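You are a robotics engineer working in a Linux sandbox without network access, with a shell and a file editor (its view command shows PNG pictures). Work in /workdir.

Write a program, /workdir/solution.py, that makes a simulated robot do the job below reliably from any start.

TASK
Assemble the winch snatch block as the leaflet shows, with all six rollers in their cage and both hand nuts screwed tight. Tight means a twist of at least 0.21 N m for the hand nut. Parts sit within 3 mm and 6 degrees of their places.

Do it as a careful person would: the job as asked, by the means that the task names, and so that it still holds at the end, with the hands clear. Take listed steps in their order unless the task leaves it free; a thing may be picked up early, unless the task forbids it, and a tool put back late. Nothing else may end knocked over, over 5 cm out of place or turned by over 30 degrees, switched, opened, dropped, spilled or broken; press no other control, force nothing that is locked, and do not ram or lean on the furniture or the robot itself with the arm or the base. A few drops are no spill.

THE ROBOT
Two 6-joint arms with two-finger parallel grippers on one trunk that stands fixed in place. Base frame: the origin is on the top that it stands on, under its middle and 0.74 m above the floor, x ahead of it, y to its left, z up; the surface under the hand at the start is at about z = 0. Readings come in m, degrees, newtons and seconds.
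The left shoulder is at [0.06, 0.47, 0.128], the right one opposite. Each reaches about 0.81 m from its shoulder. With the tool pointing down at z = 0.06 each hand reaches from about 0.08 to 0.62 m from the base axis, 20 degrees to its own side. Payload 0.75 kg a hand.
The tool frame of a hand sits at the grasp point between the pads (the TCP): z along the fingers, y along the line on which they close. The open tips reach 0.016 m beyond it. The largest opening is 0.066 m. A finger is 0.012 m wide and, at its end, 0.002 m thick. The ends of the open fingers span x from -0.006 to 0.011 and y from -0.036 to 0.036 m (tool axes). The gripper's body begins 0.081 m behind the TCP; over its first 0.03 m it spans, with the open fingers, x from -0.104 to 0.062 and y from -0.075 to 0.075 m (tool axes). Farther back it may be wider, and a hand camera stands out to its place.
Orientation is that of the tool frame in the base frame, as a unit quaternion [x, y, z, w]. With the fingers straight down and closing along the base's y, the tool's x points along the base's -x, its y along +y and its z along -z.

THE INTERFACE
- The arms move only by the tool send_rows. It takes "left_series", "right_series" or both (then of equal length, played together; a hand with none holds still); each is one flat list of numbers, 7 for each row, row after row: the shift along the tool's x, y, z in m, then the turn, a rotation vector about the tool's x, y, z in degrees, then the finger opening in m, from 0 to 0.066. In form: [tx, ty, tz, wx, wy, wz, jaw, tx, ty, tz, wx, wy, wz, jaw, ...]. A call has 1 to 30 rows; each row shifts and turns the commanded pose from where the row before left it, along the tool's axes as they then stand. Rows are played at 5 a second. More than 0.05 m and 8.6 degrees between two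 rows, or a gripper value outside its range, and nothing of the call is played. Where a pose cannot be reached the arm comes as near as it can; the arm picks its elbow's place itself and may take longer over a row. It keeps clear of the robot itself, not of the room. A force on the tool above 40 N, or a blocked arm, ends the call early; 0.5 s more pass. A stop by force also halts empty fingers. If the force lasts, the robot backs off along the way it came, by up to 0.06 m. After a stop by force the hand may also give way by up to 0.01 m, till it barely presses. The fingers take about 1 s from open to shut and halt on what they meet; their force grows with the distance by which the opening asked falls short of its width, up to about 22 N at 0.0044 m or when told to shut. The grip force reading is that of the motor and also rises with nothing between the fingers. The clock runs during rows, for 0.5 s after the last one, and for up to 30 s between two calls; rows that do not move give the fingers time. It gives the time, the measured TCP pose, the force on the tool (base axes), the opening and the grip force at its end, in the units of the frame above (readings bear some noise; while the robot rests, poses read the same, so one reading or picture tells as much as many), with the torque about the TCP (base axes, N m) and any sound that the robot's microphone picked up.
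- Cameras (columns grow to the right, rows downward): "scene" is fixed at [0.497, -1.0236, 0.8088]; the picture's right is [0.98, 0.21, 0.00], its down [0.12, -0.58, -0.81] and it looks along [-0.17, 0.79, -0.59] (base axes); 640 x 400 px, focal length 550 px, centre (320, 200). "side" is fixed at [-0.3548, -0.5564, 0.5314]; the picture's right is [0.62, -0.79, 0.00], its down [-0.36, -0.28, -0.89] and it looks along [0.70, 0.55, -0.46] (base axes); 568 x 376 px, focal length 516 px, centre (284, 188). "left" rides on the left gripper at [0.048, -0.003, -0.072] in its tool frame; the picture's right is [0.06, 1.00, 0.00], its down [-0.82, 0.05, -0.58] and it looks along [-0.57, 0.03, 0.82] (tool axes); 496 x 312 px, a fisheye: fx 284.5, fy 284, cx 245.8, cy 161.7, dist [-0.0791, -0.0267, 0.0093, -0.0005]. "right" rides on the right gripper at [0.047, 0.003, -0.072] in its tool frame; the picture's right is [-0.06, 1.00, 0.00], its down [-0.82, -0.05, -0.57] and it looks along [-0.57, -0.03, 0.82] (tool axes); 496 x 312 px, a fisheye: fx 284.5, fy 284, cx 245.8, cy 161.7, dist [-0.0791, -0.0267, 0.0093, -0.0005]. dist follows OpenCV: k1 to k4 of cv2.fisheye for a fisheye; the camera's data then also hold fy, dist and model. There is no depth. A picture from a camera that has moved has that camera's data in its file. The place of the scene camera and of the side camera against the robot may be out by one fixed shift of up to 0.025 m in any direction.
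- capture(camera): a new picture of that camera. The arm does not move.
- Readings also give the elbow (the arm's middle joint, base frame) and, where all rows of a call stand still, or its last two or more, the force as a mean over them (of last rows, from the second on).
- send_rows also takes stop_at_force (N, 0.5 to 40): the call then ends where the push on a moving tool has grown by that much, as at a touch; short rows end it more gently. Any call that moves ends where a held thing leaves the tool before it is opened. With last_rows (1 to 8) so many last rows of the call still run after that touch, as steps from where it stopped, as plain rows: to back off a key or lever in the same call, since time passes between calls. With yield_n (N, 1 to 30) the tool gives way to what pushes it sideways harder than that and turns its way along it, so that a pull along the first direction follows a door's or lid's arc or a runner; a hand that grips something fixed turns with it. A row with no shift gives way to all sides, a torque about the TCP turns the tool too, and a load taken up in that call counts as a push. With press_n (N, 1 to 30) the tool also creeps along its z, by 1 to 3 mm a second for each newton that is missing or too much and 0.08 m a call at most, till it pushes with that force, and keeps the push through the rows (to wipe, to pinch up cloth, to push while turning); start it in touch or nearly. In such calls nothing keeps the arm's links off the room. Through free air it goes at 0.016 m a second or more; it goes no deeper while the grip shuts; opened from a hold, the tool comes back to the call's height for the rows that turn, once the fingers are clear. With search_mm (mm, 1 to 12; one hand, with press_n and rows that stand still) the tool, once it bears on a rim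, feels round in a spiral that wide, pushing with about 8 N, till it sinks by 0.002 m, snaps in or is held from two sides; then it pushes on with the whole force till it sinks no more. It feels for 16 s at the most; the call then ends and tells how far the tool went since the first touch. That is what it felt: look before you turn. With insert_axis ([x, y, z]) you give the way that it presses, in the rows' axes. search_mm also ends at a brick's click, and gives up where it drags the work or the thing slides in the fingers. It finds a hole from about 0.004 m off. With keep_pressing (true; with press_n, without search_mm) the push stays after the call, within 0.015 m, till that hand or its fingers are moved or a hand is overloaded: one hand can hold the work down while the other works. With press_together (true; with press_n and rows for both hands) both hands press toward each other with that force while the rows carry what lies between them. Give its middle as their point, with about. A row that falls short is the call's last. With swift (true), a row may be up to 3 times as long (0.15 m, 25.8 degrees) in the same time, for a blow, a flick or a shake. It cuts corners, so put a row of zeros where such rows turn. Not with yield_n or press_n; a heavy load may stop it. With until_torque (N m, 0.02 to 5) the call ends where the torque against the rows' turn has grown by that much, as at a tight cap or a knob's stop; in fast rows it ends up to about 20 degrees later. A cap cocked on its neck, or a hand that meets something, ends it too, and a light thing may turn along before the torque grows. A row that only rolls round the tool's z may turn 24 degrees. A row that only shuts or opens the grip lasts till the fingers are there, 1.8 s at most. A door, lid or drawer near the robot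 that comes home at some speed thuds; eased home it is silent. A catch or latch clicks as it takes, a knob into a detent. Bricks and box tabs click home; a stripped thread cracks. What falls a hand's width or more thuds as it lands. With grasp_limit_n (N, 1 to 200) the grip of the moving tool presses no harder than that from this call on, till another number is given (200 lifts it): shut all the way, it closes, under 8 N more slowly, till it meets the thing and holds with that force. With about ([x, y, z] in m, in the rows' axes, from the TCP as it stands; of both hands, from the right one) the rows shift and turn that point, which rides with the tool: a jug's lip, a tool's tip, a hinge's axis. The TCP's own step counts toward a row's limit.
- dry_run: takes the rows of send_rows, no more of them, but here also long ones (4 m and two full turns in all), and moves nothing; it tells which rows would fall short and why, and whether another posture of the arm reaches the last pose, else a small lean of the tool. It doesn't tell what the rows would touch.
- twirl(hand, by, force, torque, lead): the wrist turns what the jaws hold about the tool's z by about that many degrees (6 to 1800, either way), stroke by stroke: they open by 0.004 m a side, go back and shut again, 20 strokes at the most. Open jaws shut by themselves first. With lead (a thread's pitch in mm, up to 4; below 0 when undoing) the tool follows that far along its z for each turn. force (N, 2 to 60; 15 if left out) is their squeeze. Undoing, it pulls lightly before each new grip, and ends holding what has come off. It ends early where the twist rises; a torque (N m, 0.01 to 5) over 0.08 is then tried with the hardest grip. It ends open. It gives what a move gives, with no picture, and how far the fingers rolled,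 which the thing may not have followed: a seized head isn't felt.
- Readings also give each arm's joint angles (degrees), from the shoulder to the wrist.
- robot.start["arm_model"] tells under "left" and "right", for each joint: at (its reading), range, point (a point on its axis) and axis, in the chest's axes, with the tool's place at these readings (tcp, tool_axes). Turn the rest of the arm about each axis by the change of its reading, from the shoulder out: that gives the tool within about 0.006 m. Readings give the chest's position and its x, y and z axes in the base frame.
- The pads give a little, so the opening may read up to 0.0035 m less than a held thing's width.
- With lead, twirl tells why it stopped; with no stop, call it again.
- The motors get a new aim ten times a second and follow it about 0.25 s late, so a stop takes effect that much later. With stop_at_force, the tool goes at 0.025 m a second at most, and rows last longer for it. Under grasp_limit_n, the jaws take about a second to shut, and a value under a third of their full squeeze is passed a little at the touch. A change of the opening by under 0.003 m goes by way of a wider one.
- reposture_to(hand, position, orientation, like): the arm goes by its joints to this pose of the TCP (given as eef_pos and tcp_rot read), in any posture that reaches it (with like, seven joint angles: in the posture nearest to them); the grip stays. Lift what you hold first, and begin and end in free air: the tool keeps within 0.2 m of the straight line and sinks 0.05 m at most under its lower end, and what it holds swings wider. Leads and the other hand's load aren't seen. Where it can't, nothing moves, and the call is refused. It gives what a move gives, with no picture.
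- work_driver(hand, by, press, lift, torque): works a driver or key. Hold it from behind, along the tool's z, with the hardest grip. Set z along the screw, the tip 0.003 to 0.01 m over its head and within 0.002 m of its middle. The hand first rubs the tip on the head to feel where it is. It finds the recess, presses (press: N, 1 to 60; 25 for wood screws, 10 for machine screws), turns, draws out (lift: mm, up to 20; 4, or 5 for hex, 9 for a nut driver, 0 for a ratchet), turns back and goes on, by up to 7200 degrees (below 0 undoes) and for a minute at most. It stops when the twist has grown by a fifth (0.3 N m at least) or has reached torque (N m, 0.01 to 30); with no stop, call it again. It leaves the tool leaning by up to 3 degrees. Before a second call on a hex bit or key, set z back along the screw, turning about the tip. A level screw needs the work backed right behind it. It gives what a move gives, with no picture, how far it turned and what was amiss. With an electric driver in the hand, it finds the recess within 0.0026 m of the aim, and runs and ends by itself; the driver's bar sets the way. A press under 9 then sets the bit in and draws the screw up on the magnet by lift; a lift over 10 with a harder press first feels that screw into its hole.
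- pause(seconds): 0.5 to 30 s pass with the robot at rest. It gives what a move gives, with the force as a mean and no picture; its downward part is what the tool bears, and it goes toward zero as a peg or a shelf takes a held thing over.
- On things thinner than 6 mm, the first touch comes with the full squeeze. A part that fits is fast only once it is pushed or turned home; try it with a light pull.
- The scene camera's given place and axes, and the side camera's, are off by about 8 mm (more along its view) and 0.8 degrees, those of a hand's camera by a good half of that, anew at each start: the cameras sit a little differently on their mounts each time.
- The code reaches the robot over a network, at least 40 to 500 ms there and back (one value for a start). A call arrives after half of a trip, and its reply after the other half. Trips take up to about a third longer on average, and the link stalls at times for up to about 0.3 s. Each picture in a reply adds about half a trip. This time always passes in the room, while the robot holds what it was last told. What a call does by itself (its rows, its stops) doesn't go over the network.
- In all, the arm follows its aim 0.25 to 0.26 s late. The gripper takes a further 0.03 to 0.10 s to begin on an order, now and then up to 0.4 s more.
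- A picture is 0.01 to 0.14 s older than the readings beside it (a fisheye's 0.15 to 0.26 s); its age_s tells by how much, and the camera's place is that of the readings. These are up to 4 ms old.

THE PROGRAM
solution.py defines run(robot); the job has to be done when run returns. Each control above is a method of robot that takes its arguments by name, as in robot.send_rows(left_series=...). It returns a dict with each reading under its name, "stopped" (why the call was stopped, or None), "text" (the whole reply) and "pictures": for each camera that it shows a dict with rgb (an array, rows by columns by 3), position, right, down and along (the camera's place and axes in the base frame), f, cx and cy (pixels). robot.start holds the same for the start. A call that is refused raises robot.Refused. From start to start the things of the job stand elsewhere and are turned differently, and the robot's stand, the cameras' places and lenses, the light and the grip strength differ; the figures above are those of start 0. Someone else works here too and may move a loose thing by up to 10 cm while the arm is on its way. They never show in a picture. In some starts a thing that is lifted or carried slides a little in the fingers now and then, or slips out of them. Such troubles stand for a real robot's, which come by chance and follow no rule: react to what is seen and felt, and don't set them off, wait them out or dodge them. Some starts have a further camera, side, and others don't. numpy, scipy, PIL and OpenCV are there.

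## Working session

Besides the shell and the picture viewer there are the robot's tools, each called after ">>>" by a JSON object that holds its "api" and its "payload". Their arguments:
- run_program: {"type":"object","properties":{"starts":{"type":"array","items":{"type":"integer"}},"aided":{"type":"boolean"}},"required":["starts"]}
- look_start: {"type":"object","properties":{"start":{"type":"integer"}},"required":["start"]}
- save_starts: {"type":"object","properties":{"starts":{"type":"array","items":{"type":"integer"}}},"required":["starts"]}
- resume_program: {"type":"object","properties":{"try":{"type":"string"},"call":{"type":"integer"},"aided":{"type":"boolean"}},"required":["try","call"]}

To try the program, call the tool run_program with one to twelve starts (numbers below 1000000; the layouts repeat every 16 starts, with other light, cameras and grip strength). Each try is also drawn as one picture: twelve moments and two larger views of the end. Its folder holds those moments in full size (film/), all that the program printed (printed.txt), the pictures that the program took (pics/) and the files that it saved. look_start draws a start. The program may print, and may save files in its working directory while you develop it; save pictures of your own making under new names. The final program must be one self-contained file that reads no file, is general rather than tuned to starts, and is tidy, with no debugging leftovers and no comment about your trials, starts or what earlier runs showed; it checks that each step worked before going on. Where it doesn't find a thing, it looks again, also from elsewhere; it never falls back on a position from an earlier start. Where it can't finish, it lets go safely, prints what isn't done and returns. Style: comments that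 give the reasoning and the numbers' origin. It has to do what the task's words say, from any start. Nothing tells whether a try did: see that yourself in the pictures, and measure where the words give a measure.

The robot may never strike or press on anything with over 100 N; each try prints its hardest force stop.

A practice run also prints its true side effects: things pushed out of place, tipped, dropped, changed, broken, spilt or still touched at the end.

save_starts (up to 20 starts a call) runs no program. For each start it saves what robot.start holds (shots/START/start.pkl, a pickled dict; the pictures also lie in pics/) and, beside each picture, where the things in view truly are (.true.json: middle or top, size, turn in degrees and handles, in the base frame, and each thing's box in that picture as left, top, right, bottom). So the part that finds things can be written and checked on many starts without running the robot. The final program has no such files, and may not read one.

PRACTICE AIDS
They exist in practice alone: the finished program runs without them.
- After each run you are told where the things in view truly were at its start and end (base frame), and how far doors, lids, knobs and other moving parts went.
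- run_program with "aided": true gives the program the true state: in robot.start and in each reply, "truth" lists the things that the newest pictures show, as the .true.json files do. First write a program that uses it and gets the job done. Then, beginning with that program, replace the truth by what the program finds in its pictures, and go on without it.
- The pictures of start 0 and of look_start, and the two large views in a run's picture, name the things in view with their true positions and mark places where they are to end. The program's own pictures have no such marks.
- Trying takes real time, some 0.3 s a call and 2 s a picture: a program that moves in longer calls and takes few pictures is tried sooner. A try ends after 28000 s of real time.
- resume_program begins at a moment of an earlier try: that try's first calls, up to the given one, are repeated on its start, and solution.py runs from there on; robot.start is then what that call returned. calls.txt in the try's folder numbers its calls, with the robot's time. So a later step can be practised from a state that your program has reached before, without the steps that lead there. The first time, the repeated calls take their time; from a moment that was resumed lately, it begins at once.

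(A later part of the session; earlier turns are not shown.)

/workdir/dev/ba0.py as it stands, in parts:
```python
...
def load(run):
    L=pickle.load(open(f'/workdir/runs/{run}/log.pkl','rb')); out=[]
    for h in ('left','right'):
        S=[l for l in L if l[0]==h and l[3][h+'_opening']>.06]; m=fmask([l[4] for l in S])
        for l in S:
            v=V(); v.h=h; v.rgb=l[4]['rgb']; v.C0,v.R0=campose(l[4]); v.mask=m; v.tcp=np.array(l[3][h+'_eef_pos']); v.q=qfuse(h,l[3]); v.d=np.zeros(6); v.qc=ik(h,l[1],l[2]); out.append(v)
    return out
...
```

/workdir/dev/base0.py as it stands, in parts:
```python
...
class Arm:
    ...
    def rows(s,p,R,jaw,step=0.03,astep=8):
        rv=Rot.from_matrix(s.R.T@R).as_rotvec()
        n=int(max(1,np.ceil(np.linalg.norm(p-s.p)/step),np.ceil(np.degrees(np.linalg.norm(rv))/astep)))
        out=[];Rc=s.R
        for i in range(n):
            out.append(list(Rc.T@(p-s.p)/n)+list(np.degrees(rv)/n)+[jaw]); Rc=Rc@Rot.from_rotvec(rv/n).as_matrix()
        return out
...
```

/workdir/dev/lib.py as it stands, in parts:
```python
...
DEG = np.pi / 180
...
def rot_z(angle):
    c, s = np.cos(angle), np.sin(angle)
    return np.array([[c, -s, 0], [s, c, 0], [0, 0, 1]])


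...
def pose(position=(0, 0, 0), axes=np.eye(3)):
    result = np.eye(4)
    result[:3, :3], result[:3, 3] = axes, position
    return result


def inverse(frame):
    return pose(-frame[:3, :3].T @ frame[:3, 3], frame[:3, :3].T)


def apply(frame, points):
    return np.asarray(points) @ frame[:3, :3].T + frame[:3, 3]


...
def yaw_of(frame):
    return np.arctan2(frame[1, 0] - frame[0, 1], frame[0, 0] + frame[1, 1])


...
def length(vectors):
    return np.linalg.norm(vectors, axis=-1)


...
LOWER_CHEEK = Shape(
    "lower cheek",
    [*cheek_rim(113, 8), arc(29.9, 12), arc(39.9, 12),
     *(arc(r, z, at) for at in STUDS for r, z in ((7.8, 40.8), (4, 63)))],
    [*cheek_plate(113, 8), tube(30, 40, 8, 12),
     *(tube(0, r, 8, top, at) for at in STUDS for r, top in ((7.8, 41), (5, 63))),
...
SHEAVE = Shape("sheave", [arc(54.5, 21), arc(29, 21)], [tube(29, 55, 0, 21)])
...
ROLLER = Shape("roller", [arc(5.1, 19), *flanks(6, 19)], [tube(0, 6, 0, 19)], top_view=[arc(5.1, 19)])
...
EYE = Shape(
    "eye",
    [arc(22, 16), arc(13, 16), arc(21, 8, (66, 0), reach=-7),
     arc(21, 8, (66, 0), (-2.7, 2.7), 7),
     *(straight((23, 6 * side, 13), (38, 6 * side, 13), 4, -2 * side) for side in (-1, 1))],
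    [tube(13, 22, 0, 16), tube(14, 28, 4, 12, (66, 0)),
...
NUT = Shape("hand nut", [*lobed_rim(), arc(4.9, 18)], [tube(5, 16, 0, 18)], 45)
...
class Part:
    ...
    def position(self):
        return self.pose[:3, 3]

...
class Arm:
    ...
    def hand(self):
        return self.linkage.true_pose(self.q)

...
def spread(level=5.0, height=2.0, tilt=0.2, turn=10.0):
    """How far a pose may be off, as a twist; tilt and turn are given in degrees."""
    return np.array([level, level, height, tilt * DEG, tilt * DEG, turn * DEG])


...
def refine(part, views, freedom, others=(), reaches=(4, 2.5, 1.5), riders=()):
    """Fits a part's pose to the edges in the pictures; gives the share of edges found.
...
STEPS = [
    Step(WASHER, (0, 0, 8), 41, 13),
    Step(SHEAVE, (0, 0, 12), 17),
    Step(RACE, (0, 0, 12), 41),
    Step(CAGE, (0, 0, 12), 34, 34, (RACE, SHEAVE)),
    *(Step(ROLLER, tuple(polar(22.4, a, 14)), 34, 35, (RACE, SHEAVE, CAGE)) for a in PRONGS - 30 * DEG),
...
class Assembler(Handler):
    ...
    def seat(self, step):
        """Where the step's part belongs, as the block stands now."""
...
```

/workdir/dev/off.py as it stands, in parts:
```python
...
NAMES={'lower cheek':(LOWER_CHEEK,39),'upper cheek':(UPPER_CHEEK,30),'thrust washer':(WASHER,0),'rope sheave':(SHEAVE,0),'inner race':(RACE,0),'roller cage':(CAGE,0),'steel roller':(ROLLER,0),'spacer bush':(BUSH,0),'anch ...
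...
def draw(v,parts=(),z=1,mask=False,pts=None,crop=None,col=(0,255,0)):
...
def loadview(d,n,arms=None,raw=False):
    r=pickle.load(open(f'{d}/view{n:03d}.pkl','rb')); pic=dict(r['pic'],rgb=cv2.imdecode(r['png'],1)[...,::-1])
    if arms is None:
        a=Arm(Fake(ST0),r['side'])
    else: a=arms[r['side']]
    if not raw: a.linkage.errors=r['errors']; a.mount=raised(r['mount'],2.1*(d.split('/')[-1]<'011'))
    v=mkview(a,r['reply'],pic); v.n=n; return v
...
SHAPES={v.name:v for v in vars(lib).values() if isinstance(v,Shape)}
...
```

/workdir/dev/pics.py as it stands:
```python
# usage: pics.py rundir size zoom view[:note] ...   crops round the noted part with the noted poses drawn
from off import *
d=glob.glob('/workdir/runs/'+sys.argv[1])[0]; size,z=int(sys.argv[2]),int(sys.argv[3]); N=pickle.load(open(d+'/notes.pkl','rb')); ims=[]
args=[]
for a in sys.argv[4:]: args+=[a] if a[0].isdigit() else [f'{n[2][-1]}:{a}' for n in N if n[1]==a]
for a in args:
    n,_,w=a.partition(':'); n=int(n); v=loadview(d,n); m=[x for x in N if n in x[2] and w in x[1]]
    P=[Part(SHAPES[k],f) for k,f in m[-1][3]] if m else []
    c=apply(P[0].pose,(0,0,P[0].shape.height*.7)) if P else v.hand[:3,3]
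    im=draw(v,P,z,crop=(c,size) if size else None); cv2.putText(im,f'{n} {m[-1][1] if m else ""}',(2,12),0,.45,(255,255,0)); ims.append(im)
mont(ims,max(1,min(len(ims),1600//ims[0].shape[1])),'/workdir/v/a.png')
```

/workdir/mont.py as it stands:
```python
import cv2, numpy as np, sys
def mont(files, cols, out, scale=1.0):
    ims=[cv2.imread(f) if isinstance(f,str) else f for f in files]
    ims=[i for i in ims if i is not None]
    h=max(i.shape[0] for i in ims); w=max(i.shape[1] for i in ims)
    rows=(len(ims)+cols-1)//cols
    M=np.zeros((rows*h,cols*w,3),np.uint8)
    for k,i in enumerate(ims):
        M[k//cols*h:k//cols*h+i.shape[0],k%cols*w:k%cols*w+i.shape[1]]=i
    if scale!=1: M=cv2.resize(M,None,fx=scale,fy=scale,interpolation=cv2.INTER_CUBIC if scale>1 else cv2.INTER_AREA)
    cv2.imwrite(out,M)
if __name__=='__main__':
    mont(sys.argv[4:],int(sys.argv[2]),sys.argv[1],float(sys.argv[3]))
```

```bash
cd /workdir; cat dev/lg.sh; grep -E "SEATED|SHORT|SETB" runs/021_start29/log.txt | head -9 | cut -c1-200; echo; grep -E "SEATED|SHORT|SETB" runs/021_start7/log.txt | tail -16 | head -9| cut -c1-200; echo; for d in runs/021_*; do echo -n "$d: "; grep SEATED $d/log.txt | sed -E 's/.*SEATED v[0-9]+ ([a-z]{2})[a-z ]* s0([.0-9]+).*/\1\2/' | tr '\n' ' '; echo; done
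```

```text
#!/bin/bash
# lg.sh RUN from to : compact log between calls
python3 - "$@" <<'P'
import sys,re,glob
f=glob.glob('/workdir/runs/'+sys.argv[1])[0]+'/log.txt'; a,b=int(sys.argv[2]),int(sys.argv[3]); out='';last=''
for l in open(f):
    m=re.match(r'c(\d+) (\S+) (.*)',l)
    if not m or not a<=int(m[1])<=b or m[2]=='found': continue
    if m[2] in('lower','settle') and m[2]==last: out+=' '+m[3]
    else: out+='\n'+l.rstrip()[:170]
    last=m[2]
print(re.sub(r'(\] -?\d+)\.\d\d',r'\1',out))
P
c169 SHORT washer 0 13.25 12.84
c173 SEATED v32 washer s0.48 [319.6 94.1 9.4][-0.6 -0.1 2.8] [-0.2 -0.6 9.7][-0.6 -0.1 -0.0] best 0.87 16.23
c178 SEATED v33 washer s0.00 [319.8 94.7 7.7][0.0 0.0 2.9] [-0.1 -0.4 8.0][-0.0 -0.0 0.2] best 0.59 14.09
c183 SEATED v34 washer s0.00 [319.8 95.1 7.6][0.0 0.0 2.6] [-0.1 0.1 8.0][-0.0 0.0 -0.2] best 0.56 14.55
c188 SEATED v35 washer s0.00 [319.9 95.0 7.6][0.0 0.0 2.8] [-0.2 0.0 8.0][0.0 -0.0 0.2] best 0.60 13.60
c194 SEATED v36 washer s0.00 [320.1 95.0 7.6][0.0 0.0 2.6] [-0.1 0.1 8.0][-0.0 0.0 -0.0] best 0.58 13.19
c194 SETBACK the washer has not reached its seat
c211 SETBACK the fingers did not close on the washer
c311 SHORT washer 0 13.05 12.92

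c297 SHORT cage 0 22.22 22.14
c301 SEATED v47 cage s0.75 [231.5 96.2 12.5][0.5 0.3 173.5] [-0.8 0.6 12.6][-0.4 -0.4 1.4] best 0.75 12.64
c338 SHORT roller 0 25.22 24.75
c342 SEATED v52 roller s0.62 [209.4 99.1 14.1][-0.3 0.3 173.7] [21.7 0.5 14.3][0.4 -0.2 1.8] best 0.62 14.29
c377 SHORT roller 0 28.60 30.34
c381 SEATED v57 roller s0.68 [217.7 78.3 14.3][0.2 -0.1 173.0] [10.5 20.1 14.5][-0.2 0.1 1.0] best 0.68 14.46
c436 SHORT roller 0 24.11 25.24
c440 SEATED v62 roller s0.37 [240.6 75.4 13.8][-0.3 0.2 174.1] [-12.4 18.8 14.0][0.3 -0.1 1.7] best 0.50 20.05
c440 SETBACK the roller has not reached its seat

runs/021_start1: wa.83 sh.74 in.75 ca.74 ro.79 ro.56 ro.47 ro.56 ro.73 ro.60 wa.82 bu.78 ey.73 up.85 ha.78 ha.75 
runs/021_start14: wa.49 sh.70 in.54 ca.72 ro.40 ro.50 ro.52 ro.60 ro.45 ro.53 wa.80 bu.80 ey.69 up.84 ha.63 ha.67 
runs/021_start16: wa.58 sh.70 in.59 ca.75 ro.39 ro.61 ro.51 ro.42 ro.39 ro.46 wa.80 bu.70 ey.70 up.85 ha.58 ha.59 
runs/021_start2: wa.82 sh.68 in.58 ca.81 ro.46 ro.40 ro.39 ro.59 ro.50 ro.43 wa.84 bu.69 ey.73 up.81 ha.67 ha.63 
runs/021_start20: wa.88 sh.73 in.68 ca.76 ro.77 
runs/021_start21: wa.85 sh.70 in.67 ca.71 ro.58 ro.62 ro.68 ro.72 ro.62 ro.65 wa.77 bu.72 ey.79 up.82 ha.79 ha.70 
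runs/021_start24: wa.79 sh.81 in.62 ca.75 ro.66 ro.58 ro.62 ro.61 ro.60 ro.71 wa.68 bu.74 ey.75 up.83 ha.82 ha.78 
runs/021_start25: wa.66 sh.60 in.44 ca.70 ro.40 ro.44 ro.40 ro.52 ro.45 ro.30 wa.76 bu.77 ey.73 up.79 ha.65 ha.72 
runs/021_start27: wa.89 sh.71 in.73 ca.73 ro.60 ro.70 ro.51 ro.73 ro.75 ro.75 wa.74 bu.73 ey.77 up.82 ha.71 ha.72 
runs/021_start28: wa.82 sh.58 in.58 ca.75 ro.68 ro.50 ro.42 ro.64 ro.50 ro.45 wa.73 bu.54 ey.63 up.80 ha.70 ha.64 
runs/021_start29: wa.48 wa.00 wa.00 wa.00 wa.00 wa.52 wa.55 sh.72 in.47 in.45 in.55 ca.60 ro.38 ro.37 ro.31 ro.42 ro.41 ro.39 ro.45 
runs/021_start7: wa.51 sh.65 in.76 ca.75 ro.62 ro.68 ro.37 
```

```bash
cd /workdir; cat > dev/tru.py <<'E'
# tru.py RUN name views... : truth of named things at these views
import sys,pickle,glob
d=glob.glob('/workdir/runs/'+sys.argv[1])[0]
for n in sys.argv[3:]:
    try: T=pickle.load(open(f'{d}/truth{int(n):03d}.pkl','rb'))
    except FileNotFoundError: continue
    T=T if isinstance(T,list) else T.get('things') or [t for v in T.values() for t in (v['things'] if isinstance(v,dict) else v)]
    print(n,'; '.join(f"{[round(c*1000) for c in t['centre']]} z{[round(c*1000) for c in t['foot_top_z']]} y{t['yaw']:.0f}" for t in T if sys.argv[2] in t['name']))
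E
./py dev/tru.py 021_start29 washer 31 32 33 34 35 36 37 38 39 40 41; ./py dev/tru.py 021_start7 'steel roller' 62; dev/lg.sh 021_start29 160 215 | grep -v block | cut -c1-250; ./py dev/pics.py 021_start29 380 2 32:SEATED 33:SEATED 37 38; cp v/a.png v/b.png;  ./py dev/pics.py 021_start7 380 4 61:held 62:SEATED; python3 mont.py v/a.png 1 1 v/b.png v/a.png
```

```text
31 [333, -133, 14] z[12, 16] y-90; [318, 99, 53] z[50, 55] y-42
32 [333, -133, 14] z[12, 16] y-90; [318, 99, 10] z[8, 12] y-42
33 [333, -133, 14] z[12, 16] y-90; [318, 99, 10] z[8, 12] y-42
34 [333, -133, 14] z[12, 16] y-90; [318, 99, 10] z[8, 12] y-42
35 [333, -133, 14] z[12, 16] y-90; [318, 99, 10] z[8, 12] y-42
36 [333, -133, 14] z[12, 16] y-90; [318, 99, 10] z[8, 12] y-42
37 [333, -133, 14] z[12, 16] y-90; [318, 99, 10] z[8, 12] y-42
38 [333, -133, 14] z[12, 16] y-90; [318, 99, 10] z[8, 12] y-42
39 [333, -133, 14] z[12, 16] y-90; [318, 99, 10] z[8, 12] y-42
40 [333, -133, 14] z[12, 16] y-90; [318, 99, 10] z[8, 12] y-42
41 [333, -133, 14] z[12, 16] y-90; [318, 99, 10] z[8, 12] y-42
62 [297, -377, 10] z[0, 19] y-129; [217, 79, 24] z[14, 33] y-109; [240, 75, 24] z[14, 33] y-134; [240, -381, 10] z[0, 19] y-34; [209, 100, 24] z[14, 33] y-124; [495, -118, 14] z[4, 23] y5

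c160 lower [0.3 0.2 -8.2] 2 [0.6 0.2 -5.7] 3 [-0.2 0.0 -2.0] 3 [-0.5 0.1 -0.4] 3 [-0.7 0.0 -20.3] 3 [-0.6 0.0 -16.1] 3 [-0.9 -0.0 -11.7] 3 [-0.1 0.1 -7.2] 3 [0.1 0.1 -3.6] 3 [-0.2 0.0 -0.4] 3
c169 SHORT washer 0 13.25 12.84
c173 SEATED v32 washer s0.48 [319.6 94.1 9.4][-0.6 -0.1 2.8] [-0.2 -0.6 9.7][-0.6 -0.1 -0.0] best 0.87 16.23
c178 SEATED v33 washer s0.00 [319.8 94.7 7.7][0.0 0.0 2.9] [-0.1 -0.4 8.0][-0.0 -0.0 0.2] best 0.59 14.09
c183 SEATED v34 washer s0.00 [319.8 95.1 7.6][0.0 0.0 2.6] [-0.1 0.1 8.0][-0.0 0.0 -0.2] best 0.56 14.55
c188 SEATED v35 washer s0.00 [319.9 95.0 7.6][0.0 0.0 2.8] [-0.2 0.0 8.0][0.0 -0.0 0.2] best 0.60 13.60
c194 SEATED v36 washer s0.00 [320.1 95.0 7.6][0.0 0.0 2.6] [-0.1 0.1 8.0][-0.0 0.0 -0.0] best 0.58 13.19
c194 SETBACK the washer has not reached its seat
c196 pick washer s0.69 [320.0 95.3 12.8][-0.4 0.1 2.6] left 10.68 455.99 0.00
c199 sighted v37 washer s0.43 [319.7 96.5 13.7][-0.4 0.1 2.8] 70
c200 lower [-0.3 1.5 -22.5] 3 [0.5 0.7 -8.8] 5 [0.6 -0.2 -3.1] 3 [0.0 -0.2 0.7] 3
c204 sighted v38 washer s0.93 [319.2 97.0 13.7][-0.4 0.1 2.6] 46
c206 lower [-0.7 0.8 -10.8] 4 [-0.2 0.3 -6.2] 4 [0.4 -0.2 -2.4] 4 [0.0 -0.2 -0.4] 4
c211 SETBACK the fingers did not close on the washer
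```

View /workdir/v/a.png

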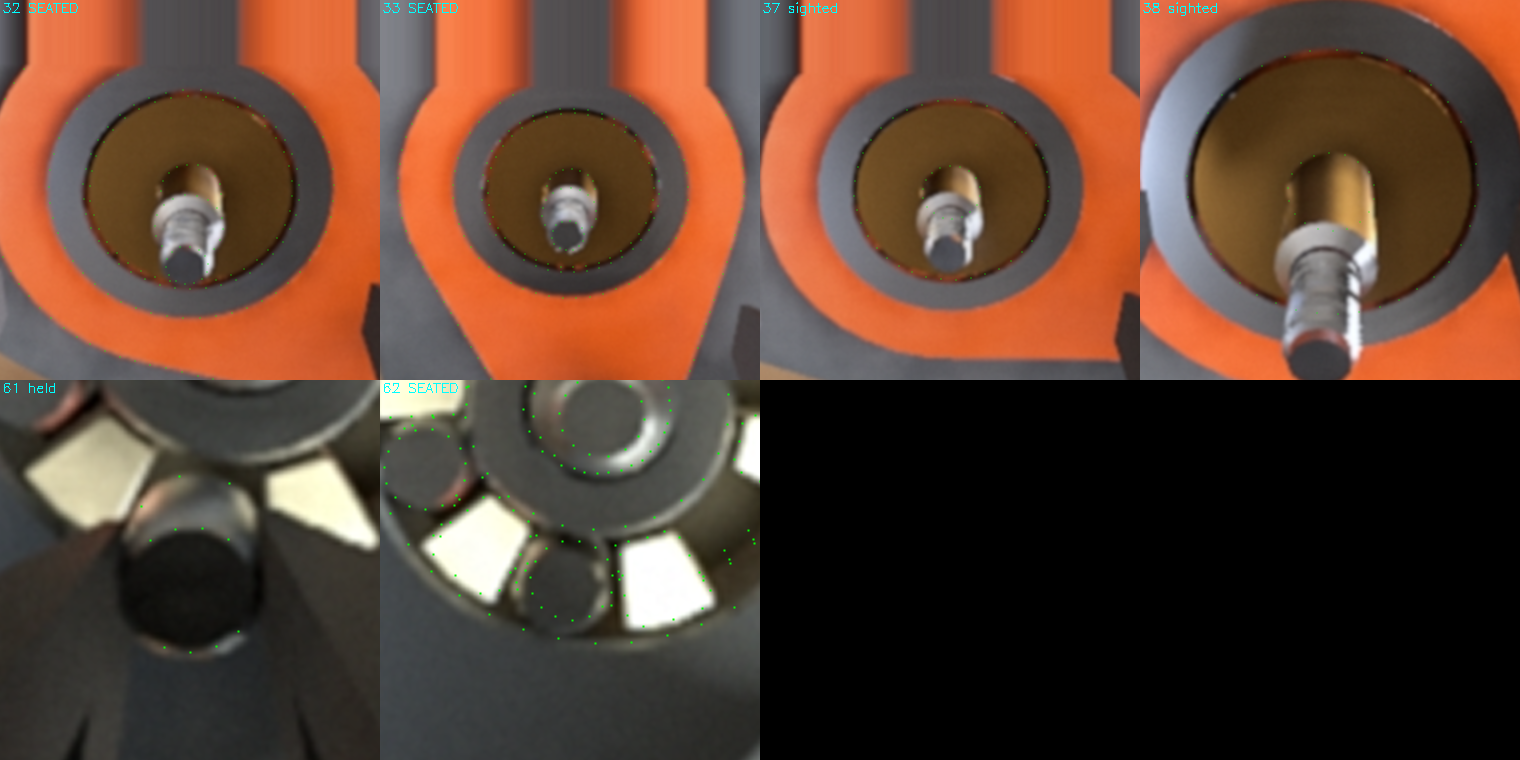

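```bash
cd /workdir; for s in 14 16 24 25 29; do echo "== $s"; grep -B1 "has slipped" runs/021_start$s/log.txt | grep held | cut -c1-200; done; echo; for d in runs/021_*; do echo -n "${d##*t}: "; grep -E "^c[0-9]+ held" $d/log.txt | sed -E 's/.*held v[0-9]+ ([a-z]{2})[a-z ]* s0([.0-9]+).*/\1\2/' | tr '\n' ' ' | sed -E 's/ro\././g' | cut -c1-330; echo; done
```

```text
== 14
c469 held v64 roller s0.62 [368.9 111.0 43.8][0.3 -0.5 175.7] inhand [-0.0 -0.3 -8.4][-0.7 -0.0 -135.0] 10.80 0.96 [1.6 0.0 -4.7 0.2 2.4 -0.0]
== 16
c863 held v109 roller s0.49 [214.7 104.4 72.7][-0.4 -0.6 -150.1] inhand [0.1 -0.1 -7.2][-0.4 0.7 -120.1] 10.50 0.73 [-0.7 -0.9 -2.0 -2.1 5.7 -0.0]
== 24
c456 held v63 roller s0.40 [222.4 124.3 43.6][0.3 0.0 -0.6] inhand [0.4 0.2 -9.2][-0.5 -0.0 60.1] 10.60 0.71 [1.5 0.2 -4.8 0.8 1.8 -0.0]
c649 held v86 roller s0.46 [245.0 82.7 69.5][-0.3 -0.4 -0.7] inhand [-3.8 0.3 -8.8][-0.2 12.2 -104.6] 10.40 0.70 [1.2 -0.8 -4.4 -2.1 1.2 0.5]
== 25
c827 held v105 upper cheek s0.11 [264.7 54.7 72.3][0.3 -0.0 58.7] inhand [0.7 -47.8 -5.8][-0.2 -0.7 90.8] 17.10 0.73 [-1.7 0.1 -7.3 0.8 -1.0 -2.5]
== 29
c1249 held v172 roller s0.38 [307.3 83.6 71.7][0.5 -0.8 -0.0] inhand [-1.4 -0.6 -8.9][-0.8 12.5 -15.1] 10.60 0.60 [-1.2 -0.2 6.1 -0.2 -0.9 0.0]

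1: wa.67 wa.76 sh.66 sh.62 in.75 in.73 ca.60 ca.66 .53 .71 .67 .56 .58 .54 .47 .58 .59 .55 .68 .49 wa.67 wa.79 wa.37 bu.81 bu.85 ey.89 ey.89 up.72 up.72 ha.60 ha.60 

14: wa.67 wa.70 sh.73 sh.71 in.66 in.68 ca.65 ca.71 ca.70 .34 .43 .77 .60 .81 .62 .87 .67 .70 .82 .74 .61 .52 .53 wa.56 wa.66 bu.91 bu.85 ey.56 ey.62 up.76 up.75 ha.50 ha.67 

16: wa.65 wa.72 sh.76 sh.77 in.51 in.58 ca.68 ca.74 ca.71 ca.72 ca.71 ca.71 ca.68 ca.66 ca.63 ca.63 ca.66 ca.65 ca.65 ca.63 ca.65 ca.63 ca.61 ca.62 .55 .55 .43 .49 .77 .83 .52 .71 .56 .55 .49 .46 .62 wa.58 wa.64 wa.75 bu.91 bu.94 ey.59 ey.63 up.38 up.38 ha.72 ha.71 

2: wa.70 wa.63 sh.70 sh.70 in.59 in.50 ca.68 ca.70 ca.67 .76 .77 .74 .70 .74 .63 .83 .48 .63 .48 .47 .54 wa.57 wa.66 bu.85 bu.82 ey.81 ey.88 up.79 up.77 ha.64 ha.70 ha.71 

20: wa.65 wa.67 sh.72 sh.74 in.72 in.71 ca.61 ca.53 .58 .76 

21: wa.72 wa.76 sh.76 sh.79 in.72 in.72 ca.57 ca.60 .56 .58 .41 .63 .79 .72 .77 .60 .65 .51 .79 .69 wa.70 wa.80 bu.92 bu.84 bu.76 ey.80 ey.81 up.78 up.77 up.77 ha.77 ha.73 

24: wa.68 wa.73 sh.78 sh.76 in.52 in.49 ca.67 ca.71 .78 .54 .73 .68 .61 .40 .60 .68 .46 .45 .44 .50 .46 .50 .56 wa.67 wa.70 bu.74 bu.85 ey.33 ey.32 up.78 up.76 ha.74 ha.69 

25: wa.66 wa.67 sh.63 sh.56 in.48 in.52 in.51 ca.65 ca.73 .77 .63 .70 .65 .73 .53 .41 .52 .63 .71 .60 .45 wa.53 wa.44 bu.88 bu.83 ey.73 ey.78 up.11 up.75 up.75 ha.69 ha.63 

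27: wa.73 wa.70 sh.73 sh.75 in.53 in.40 ca.64 ca.51 ca.53 .55 .59 .57 .91 .71 .81 .44 .50 .83 .71 .85 .74 wa.73 wa.66 bu.67 bu.73 bu.66 bu.72 bu.75 bu.68 bu.71 bu.76 bu.58 bu.67 ey.85 ey.86 up.82 up.82 ha.65 ha.74 

28: wa.65 wa.71 sh.70 sh.67 in.58 in.49 ca.64 ca.66 .77 .91 .74 .75 .57 .67 .70 .73 .71 .70 .69 .53 wa.63 wa.72 bu.80 bu.81 bu.80 bu.70 ey.74 ey.73 ey.77 up.75 up.78 ha.72 ha.53 

29: wa.66 wa.69 wa.67 wa.69 sh.78 sh.81 in.70 in.60 in.56 in.74 in.70 in.53 in.63 in.56 in.80 in.86 in.78 in.69 in.71 in.70 in.63 in.70 in.70 in.58 in.62 in.64 in.62 in.63 in.58 in.64 in.51 in.44 in.63 in.76 ca.64 ca.72 .69 .75 .73 .59 .64 .62 .48 .49 .68 .38 .56 .43 .43 .55 

7: wa.62 wa.70 sh.73 sh.70 in.79 in.72 ca.66 ca.73 .75 .65 .71 .67 .61 .62 
```

```bash
cd /workdir; cat > /tmp/a.py <<'E'
from off import *
ims=[]
for s,ns in ((14,(63,64)),(16,(109,)),(24,(62,63,86)),(29,(172,)),(25,(105,))):
    d=f'/workdir/runs/021_start{s}'; N=pickle.load(open(d+'/notes.pkl','rb'))
    for n in ns:
        v=loadview(d,n); m=[x for x in N if n in x[2] and x[1]=='held'][-1]; P=[Part(SHAPES[k],f) for k,f in m[3]]
        im=draw(v,P,4 if s!=25 else 2,crop=(apply(P[0].pose,(0,0,12)) if s!=25 else v.hand[:3,3],380)); cv2.putText(im,f'{s}:{n}',(2,12),0,.45,(255,255,0)); ims.append(im)
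        T=pickle.load(open(f'{d}/truth{n:03d}.pkl','rb'))
        T=T if isinstance(T,list) else T.get('things') or [t for v in T.values() for t in (v['things'] if isinstance(v,dict) else v)]
        print(s,n,P[0].position,[(np.array(t['centre'])*1000,np.array(t['foot_top_z'])*1000) for t in T if t['foot_top_z'][0]>.03 and t['name'] in NAMES])
mont(ims,4,'/workdir/v/a.png')
E
./py /tmp/a.py
```

```text
14 63 [367.94 110.51  71.99] [(array([366., 108.,  80.]), array([71., 90.]))]
14 64 [368.94 110.99  43.77] [(array([367., 108.,  53.]), array([43., 63.]))]
16 109 [214.66 104.41  72.74] [(array([212., 112.,  80.]), array([71., 90.]))]
24 62 [222.74 125.24  72.73] [(array([224., 124.,  82.]), array([72., 91.]))]
24 63 [222.38 124.27  43.64] [(array([223., 123.,  53.]), array([43., 62.]))]
24 86 [244.99  82.66  69.52] [(array([247.,  81.,  78.]), array([69., 88.]))]
29 172 [307.32  83.59  71.73] [(array([305.,  88.,  79.]), array([70., 89.]))]
25 105 [264.67  54.73  72.33] [(array([265.,  56.,  36.]), array([34., 38.])), (array([282.,  81.,  78.]), array([64., 91.]))]
```

View /workdir/v/a.png

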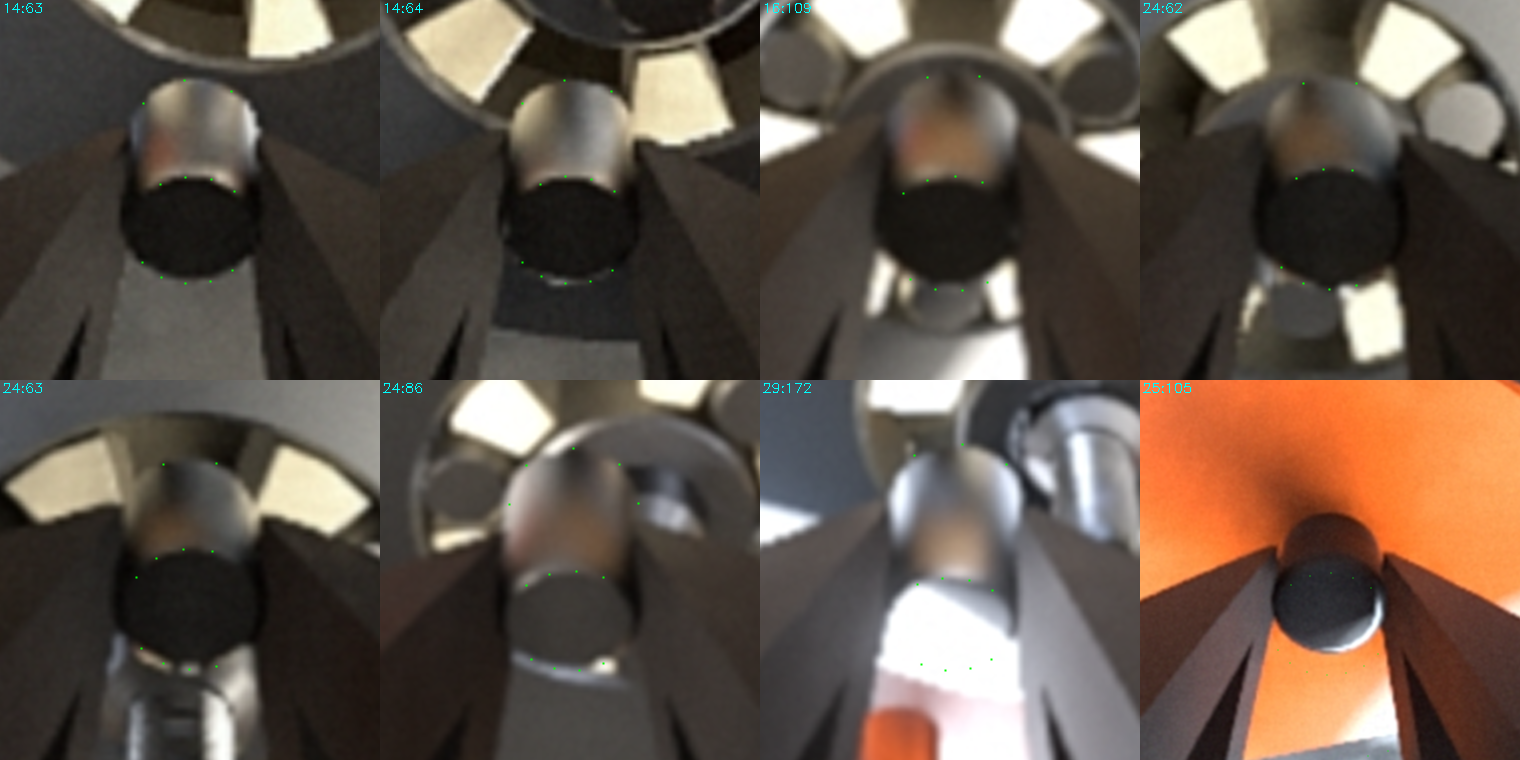

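```bash
cd /workdir; dev/lg.sh 021_start16 285 325 | cut -c1-230 | head -40; ./py dev/tru.py 021_start16 cage 44 45 46 47 48;  ./py dev/tru.py 021_start16 sheave 46 | cut -c1-100; ./py dev/tru.py 021_start16 race 46; grep SHORT runs/021_start16/log.txt | grep cage | awk '{printf "%s:%s ", $4,$5}'; echo; grep SHORT runs/021_start27/log.txt | grep bush | awk '{printf "%s %s:%s ", $1,$4,$5}'; echo; grep -h SHORT runs/021_*/log.txt | grep -v -E "cage|race" | awk '{if ($(NF-1)-$NF>2.5) print}' | tr '\n' ';'
```

```text
c287 lower [1.3 1.6 -11.1] 3 [1.0 -0.3 -3.8] 4 [0.4 -0.5 -0.1] 4
c290 held v45 cage s0.68 [234.0 94.4 72.8][-0.3 -0.0 -149.6] inhand [-0.6 0.2 -11.4][0.7 0.6 -60.2] 54 0.69 [-0.9 0.0 -0.2 -0.2 0.4 -0.3]
c290 block v45 lower cheek s0.44 [232.7 93.1 0.2][-0.0 0.0 -149.3]
c290 guide sheave 0.49 [0.0 0.4 11.7][-0.7 0.2 0.0]
c290 guide inner race 0.35 [-0.8 -0.1 13.0][0.3 -0.6 -0.0]
c291 lower [0.2 -0.0 -21.1] 3 [0.2 0.4 -12.4] 4 [-0.6 0.5 -5.4] 3 [0.3 0.5 0.4] 4
c295 held v46 cage s0.74 [232.5 93.3 43.7][-0.3 -0.1 -149.5] inhand [-0.6 0.2 -11.5][0.7 0.6 -60.2] 54 0.74 [0.0 0.0 -0.1 0.0 0.1 -0.1]
c295 block v46 lower cheek s0.47 [232.7 91.8 0.2][-0.0 0.0 -149.8]
c295 guide sheave 0.67 [-0.1 0.3 11.7][-0.7 0.2 -0.1]
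c295 guide inner race 0.26 [-0.9 -0.1 13.0][0.3 -0.6 -0.0]
c296 lower [-1.6 -0.2 -12.3] 4 [0.1 -0.3 -8.1] 4 [0.8 0.1 -5.8] 7 [-0.4 0.1 -5.3] 9
c299 SHORT cage 0 34.32 22.82
c301 held v47 cage s0.71 [232.2 93.8 44.4][1.6 -0.1 -150.0] inhand [-1.2 0.2 -11.5][0.8 2.7 -60.3] 54 0.72 [-0.5 0.0 -0.1 0.0 2.1 -0.1]
c301 block v47 lower cheek s0.38 [232.8 91.5 0.2][-0.0 0.0 -149.9]
c301 guide sheave 0.61 [-0.1 0.2 11.7][-0.7 0.2 -0.1]
c301 guide inner race 0.27 [-0.9 0.1 13.0][0.3 -0.6 -0.1]
c302 lower [0.5 -0.5 -13.6] -1 [1.1 -0.4 -10.1] 0 [1.2 -0.2 -7.6] 3 [0.1 -0.2 -5.7] 6 [-1.3 0.1 -5.2] 9
c306 SHORT cage 1 34.17 22.82
c308 held v48 cage s0.72 [233.2 91.7 44.7][1.7 0.1 -150.3] inhand [-1.8 0.2 -11.4][0.6 4.7 -60.5] 54 0.71 [-0.6 -0.0 0.1 -0.2 2.1 -0.2]
c308 block v48 lower cheek s0.29 [232.9 90.8 0.2][-0.0 0.0 -150.3]
c308 guide sheave 0.50 [-0.3 -0.3 11.7][-0.7 0.2 -0.2]
c308 guide inner race 0.25 [-1.0 0.2 13.0][0.3 -0.6 -0.2]
c309 lower [0.4 0.5 -13.5] -2 [-1.0 0.5 -12.1] 3 [-0.5 0.3 -9.0] 4 [0.0 0.0 -6.0] 4 [-0.5 0.2 -5.5] 9 [-0.8 0.3 -5.2] 15
c314 SHORT cage 2 34.25 22.82
c316 held v49 cage s0.71 [233.3 92.8 45.2][2.8 0.0 -150.3] inhand [-2.7 0.2 -11.2][0.7 7.6 -60.6] 54 0.71 [-0.9 0.0 0.3 0.1 3.0 -0.1]
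c316 block v49 lower cheek s0.49 [232.6 91.4 0.2][-0.0 0.0 -150.0]
c316 guide sheave 0.77 [-0.4 -0.3 11.7][-0.7 0.2 -0.2]
c316 guide inner race 0.22 [-0.9 0.2 13.0][0.3 -0.6 -0.2]
c317 lower [1.3 -0.9 -13.6] -1 [1.0 -0.5 -12.2] 3 [0.1 0.2 -8.8] 4 [-0.1 0.3 -6.3] 4 [-0.9 0.6 -5.4] 11 [-1.7 0.6 -4.9] 13
c322 SHORT cage 3 33.90 22.82
c324 held v50 cage s0.71 [234.3 96.1 44.1][4.6 -0.2 -150.1] inhand [-3.9 0.2 -11.1][0.9 12.3 -60.8] 54 0.71 [-1.3 0.0 0.2 0.1 4.8 -0.2]
c324 block v50 lower cheek s0.47 [232.8 91.2 0.2][-0.0 0.0 -150.1]
c324 guide sheave 0.70 [-0.4 -0.3 11.7][-0.7 0.2 -0.2]
c324 guide inner race 0.26 [-0.9 0.3 13.0][0.3 -0.6 -0.2]
c325 lower [2.0 -1.1 -12.1] -1
44 [421, 131, 10] z[0, 20] y149
45 [231, 102, 82] z[71, 92] y91
46 [230, 101, 53] z[42, 63] y91
47 [229, 101, 54] z[43, 65] y91
48 [230, 99, 54] z[43, 65] y91
46 [231, 100, 23] z[12, 33] y-134
46 [232, 102, 23] z[12, 34] y-111
0:34.32 1:34.17 2:34.25 3:33.90 4:34.43 5:33.87 6:34.61 0:34.20 1:33.79 2:34.74 3:34.27 4:35.34 5:34.62 6:33.05 0:22.09 
c859 0:40.64 c875 1:10.49 c881 2:10.39 c887 3:10.54 c894 4:10.19 c900 5:11.10 c906 6:10.16 c995 0:9.27 
c716 SHORT washer 0 40.42 35.15;c1085 SHORT washer 0 40.56 34.54;c1232 SHORT upper cheek 0 39.78 37;c1209 SHORT hand nut 0 54.03 51;c848 SHORT bush 0 10.12 7;c853 SHORT bush 1 9.99 7;c859 SHORT bush 0 40.64 7;c875 SHORT bush 1 10.49 7;c881 SHORT bush 2 10.39 7;c887 SHORT bush 3 10.54 7;c894 SHORT bush 4 10.19 7;c900 SHORT bush 5 11.10 7;c906 SHORT bush 6 10.16 7;c901 SHORT bush 0 25.03 7;c908 SHORT bush 1 16.90 7;c958 SHORT eye 0 38.28 19.65;c1103 SHORT roller 0 38.62 27.91;
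```

```bash
cd /workdir; cat >> dev/off.py <<'E'
def vtruth(d,n):
    T=pickle.load(open(f'{d}/truth{n:03d}.pkl','rb'))
    T=T if isinstance(T,list) else T.get('things') or [t for v in T.values() for t in (v['things'] if isinstance(v,dict) else v)]
    return [Part(NAMES[t['name']][0],pose((t['centre'][0]*1000,t['centre'][1]*1000,t['centre'][2]*1000-NAMES[t['name']][0].height/2),rot_z(t['yaw']*DEG))@pose((-NAMES[t['name']][1],0,0))) for t in T if t['name'] in NAMES]
def notes(d): return [(c,w,vs,[Part(SHAPES[k],f) for k,f in P]) for c,w,vs,P in pickle.load(open(d+'/notes.pkl','rb'))]
E
cat > /tmp/a.py <<'E'
from off import *
D=[]
for d in sorted(glob.glob('/workdir/runs/021_*')):
    N=notes(d); rows=[]; last=None; cnt=0
    for a,b in zip(N,N[1:]):
        if a[1]=='pick': cnt=0
        if a[1]=='held' and b[1]=='block':
            cnt+=1
            if cnt>2: continue
            n=a[2][0]; v=loadview(d,n); T=vtruth(d,n); p=a[3][0]; c=b[3][0]
            tp=[t for t in T if t.shape is p.shape and length(t.position-p.position)<20]; tc=[t for t in T if t.shape is LOWER_CHEEK]
            if not tp or not tc: continue
            tp=min(tp,key=lambda t:length(t.position-p.position)); loc=apply(inverse(c.pose),p.position)
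            e=(p.position-tp.position)-(apply(c.pose,loc)-apply(tc[0].pose,loc))*(1,1,0)
            rows.append((p.shape.name,cnt,e@rot_z(yaw_of(v.hand)),v.arm.side))
    E=np.array([r[2] for r in rows]); print(d[-7:],len(E),E.mean(0),E.std(0)); D+=rows
for k in dict.fromkeys(r[0] for r in D):
    for c in (1,2):
        E=np.array([r[2] for r in D if r[0]==k and r[1]==c])
        if len(E): print(k,c,len(E),E.mean(0),E.std(0),end=' | ')
    print()
E
./py /tmp/a.py
```

```text
_start1 29 [-0.04 -0.05  1.02] [0.66 0.44 0.8 ]
start14 30 [ 0.7  -0.17  0.28] [0.55 0.5  0.5 ]
start16 33 [0.01 0.23 0.94] [1.02 0.87 0.88]
_start2 30 [ 0.92 -0.06  0.3 ] [0.71 0.77 0.81]
start20 10 [-0.24  0.38  0.5 ] [0.55 0.23 0.41]
start21 30 [-0.4   0.41  0.8 ] [0.5  0.65 0.94]
start24 30 [0.02 0.35 1.2 ] [0.82 0.56 1.16]
start25 29 [0.36 0.11 0.82] [0.69 0.75 0.74]
start27 31 [-0.08  0.09  0.51] [0.48 0.53 0.66]
start28 29 [0.42 0.31 0.04] [0.79 0.55 0.63]
start29 28 [-0.01 -0.11  0.05] [0.92 0.56 0.84]
_start7 14 [-0.29  0.05  0.62] [0.43 0.53 0.31]
washer 1 22 [0.3  0.21 0.67] [0.71 0.6  0.55] | washer 2 22 [-0.01  0.07  0.54] [0.59 0.64 0.58] | 
sheave 1 12 [-0.22  0.21  0.72] [0.88 0.62 0.61] | sheave 2 12 [-0.02  0.08  0.65] [0.74 0.56 0.41] | 
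inner race 1 15 [0.24 0.41 0.36] [0.98 0.69 0.79] | inner race 2 15 [-0.06  0.08  0.33] [0.96 0.47 0.77] | 
cage 1 14 [-0.05  0.44  0.81] [0.71 0.65 0.55] | cage 2 14 [-0.41  0.22  0.74] [0.81 0.55 0.38] | 
roller 1 66 [0.49 0.11 0.48] [0.76 0.67 0.9 ] | roller 2 64 [0.3  0.   0.52] [0.72 0.65 0.96] | 
bush 1 10 [-0.09  0.02  0.67] [0.55 0.58 0.75] | bush 2 10 [-0.06  0.15  0.76] [0.57 0.64 0.72] | 
eye 1 9 [0.2  0.16 0.95] [0.37 0.47 1.66] | eye 2 9 [-0.26  0.21  1.05] [0.76 0.55 1.44] | 
upper cheek 1 10 [0.22 0.12 0.8 ] [1.28 0.91 1.1 ] | upper cheek 2 9 [-0.18  0.11  0.75] [1.   0.7  0.86] | 
hand nut 1 9 [-0.04 -0.19  0.57] [0.78 0.57 0.95] | hand nut 2 1 [ 0.61 -0.36  1.23] [0. 0. 0.] | 
```

```bash
cd /workdir; cat > dev/var.py <<'E'
from off import *
def dataset(pat='021_*'):
    D=[]
    for d in sorted(glob.glob('/workdir/runs/'+pat)):
        if d.endswith('021_start29'): continue
        N=notes(d); cnt=0
        for a,b in zip(N,N[1:]):
            if a[1]=='pick': cnt=0
            if a[1]=='held' and b[1]=='block':
                cnt+=1
                if cnt!=2: continue
                n=a[2][0]; v=loadview(d,n); T=vtruth(d,n); p=a[3][0]; B=b[3][:-1]
                tp=[t for t in T if t.shape is p.shape and length(t.position-p.position)<20]; tc=[t for t in T if t.shape is LOWER_CHEEK]
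                if tp and tc: D.append((d,v,p,B,min(tp,key=lambda t:length(t.position-p.position)),tc[0]))
    return D
def nominal(B):
    R=[Part(B[0].shape,B[0].pose)]
    for q,st in zip(B[1:],STEPS):
        l=inverse(B[0].pose)@q.pose
        xy=l[:2,3] if q.shape in(SHEAVE,ROLLER,EYE) else st.seat[:2]
        R.append(Part(q.shape,B[0].pose@pose((*xy,st.seat[2] if q.shape is not NUT else 43),rot_z(yaw_of(l)))))
    return R
def err(v,p,c,tp,tc):
    loc=apply(inverse(c.pose),p.position)
    return ((p.position-tp.position)-(apply(c.pose,loc)-apply(pose(tc.position*(1,1,0),tc.pose[:3,:3]),loc)))@rot_z(yaw_of(v.hand))
if __name__=='__main__':
  D=dataset()
  for name,nom,fr in (('A',0,None),('B',1,spread(2,.05,.02,2)),('C',1,spread(2,1,.02,2)),('D',1,spread(2,1,.3,2))):
    E=[];S=[];Z={}
    for d,v,p,B,tp,tc in D:
        B=nominal(B) if nom else B
        if nom: S.append(refine(B[0],[v],fr,B+[p],riders=B[1:])); Z.setdefault(d[-2:],[]).append(B[0].position[2])
        E.append(err(v,p,B[0],tp,tc))
    print(name,len(E),np.mean(E,0),np.std(E,0),np.mean(S or 0).round(3),' '.join(f'{k}:{np.mean(z):.1f}+-{np.std(z):.1f}' for k,z in Z.items()))
E
time ./py dev/var.py; ./py dev/pics.py 021_start16 0 2 46:block 48:block; cp v/a.png v/b.png; grep -B3 -A6 "block is not" runs/021_start21/log.txt | cut -c1-160
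```

```text
A 142 [0.08 0.11 0.69] [0.76 0.61 0.81] 0.0 
B 142 [-0.02  0.12  0.69] [0.7  0.62 0.81] 0.552 t1:0.3+-0.1 14:-0.3+-0.0 16:0.2+-0.0 t2:0.1+-0.0 20:-0.0+-0.0 21:-0.1+-0.0 24:0.1+-0.0 25:0.0+-0.0 27:-0.4+-0.0 28:-0.1+-0.1 t7:-0.2+-0.0
C 142 [0.09 0.12 0.34] [0.71 0.6  0.83] 0.582 t1:0.8+-0.6 14:-0.2+-0.3 16:0.2+-0.4 t2:0.2+-0.3 20:0.2+-0.2 21:0.3+-0.8 24:0.4+-0.4 25:0.8+-1.0 27:-0.0+-0.4 28:0.4+-0.5 t7:0.3+-0.5
D 142 [0.08 0.13 0.31] [0.7  0.59 0.81] 0.597 t1:0.8+-0.6 14:-0.2+-0.3 16:0.3+-0.3 t2:0.3+-0.3 20:0.2+-0.2 21:0.3+-0.8 24:0.4+-0.4 25:0.9+-0.9 27:-0.1+-0.3 28:0.5+-0.4 t7:0.4+-0.5
c936 lower [0.3 -1.1 -0.6] 3.10
c937 held v108 upper cheek s0.78 [288.7 118.8 72.8][-0.1 0.2 -165.0] inhand [0.3 47.6 -4.4][0.7 -0.8 -89.3] 17.10 0.79 [-0.6 0.0 -0.5 -0.0 -0.2 0.3]
c937 block v108 lower cheek s0.19 [286.8 117.6 -0.1][0.0 0.0 -164.6] 
c937 SETBACK the block is not where it was
c944 lower [2.2 -4.3 -31.9] 3.70
c945 lower [0.9 -1.6 -23.1] 3.00
c946 lower [0.4 -1.3 -19.8] 3.00
c947 lower [-0.3 -1.4 -16.3] 3.20
c948 lower [-0.2 0.1 -14.0] 3.90
c949 lower [0.0 -0.1 -10.8] 4.60
real	0m17.284s
user	0m16.955s
sys	0m0.324s
```

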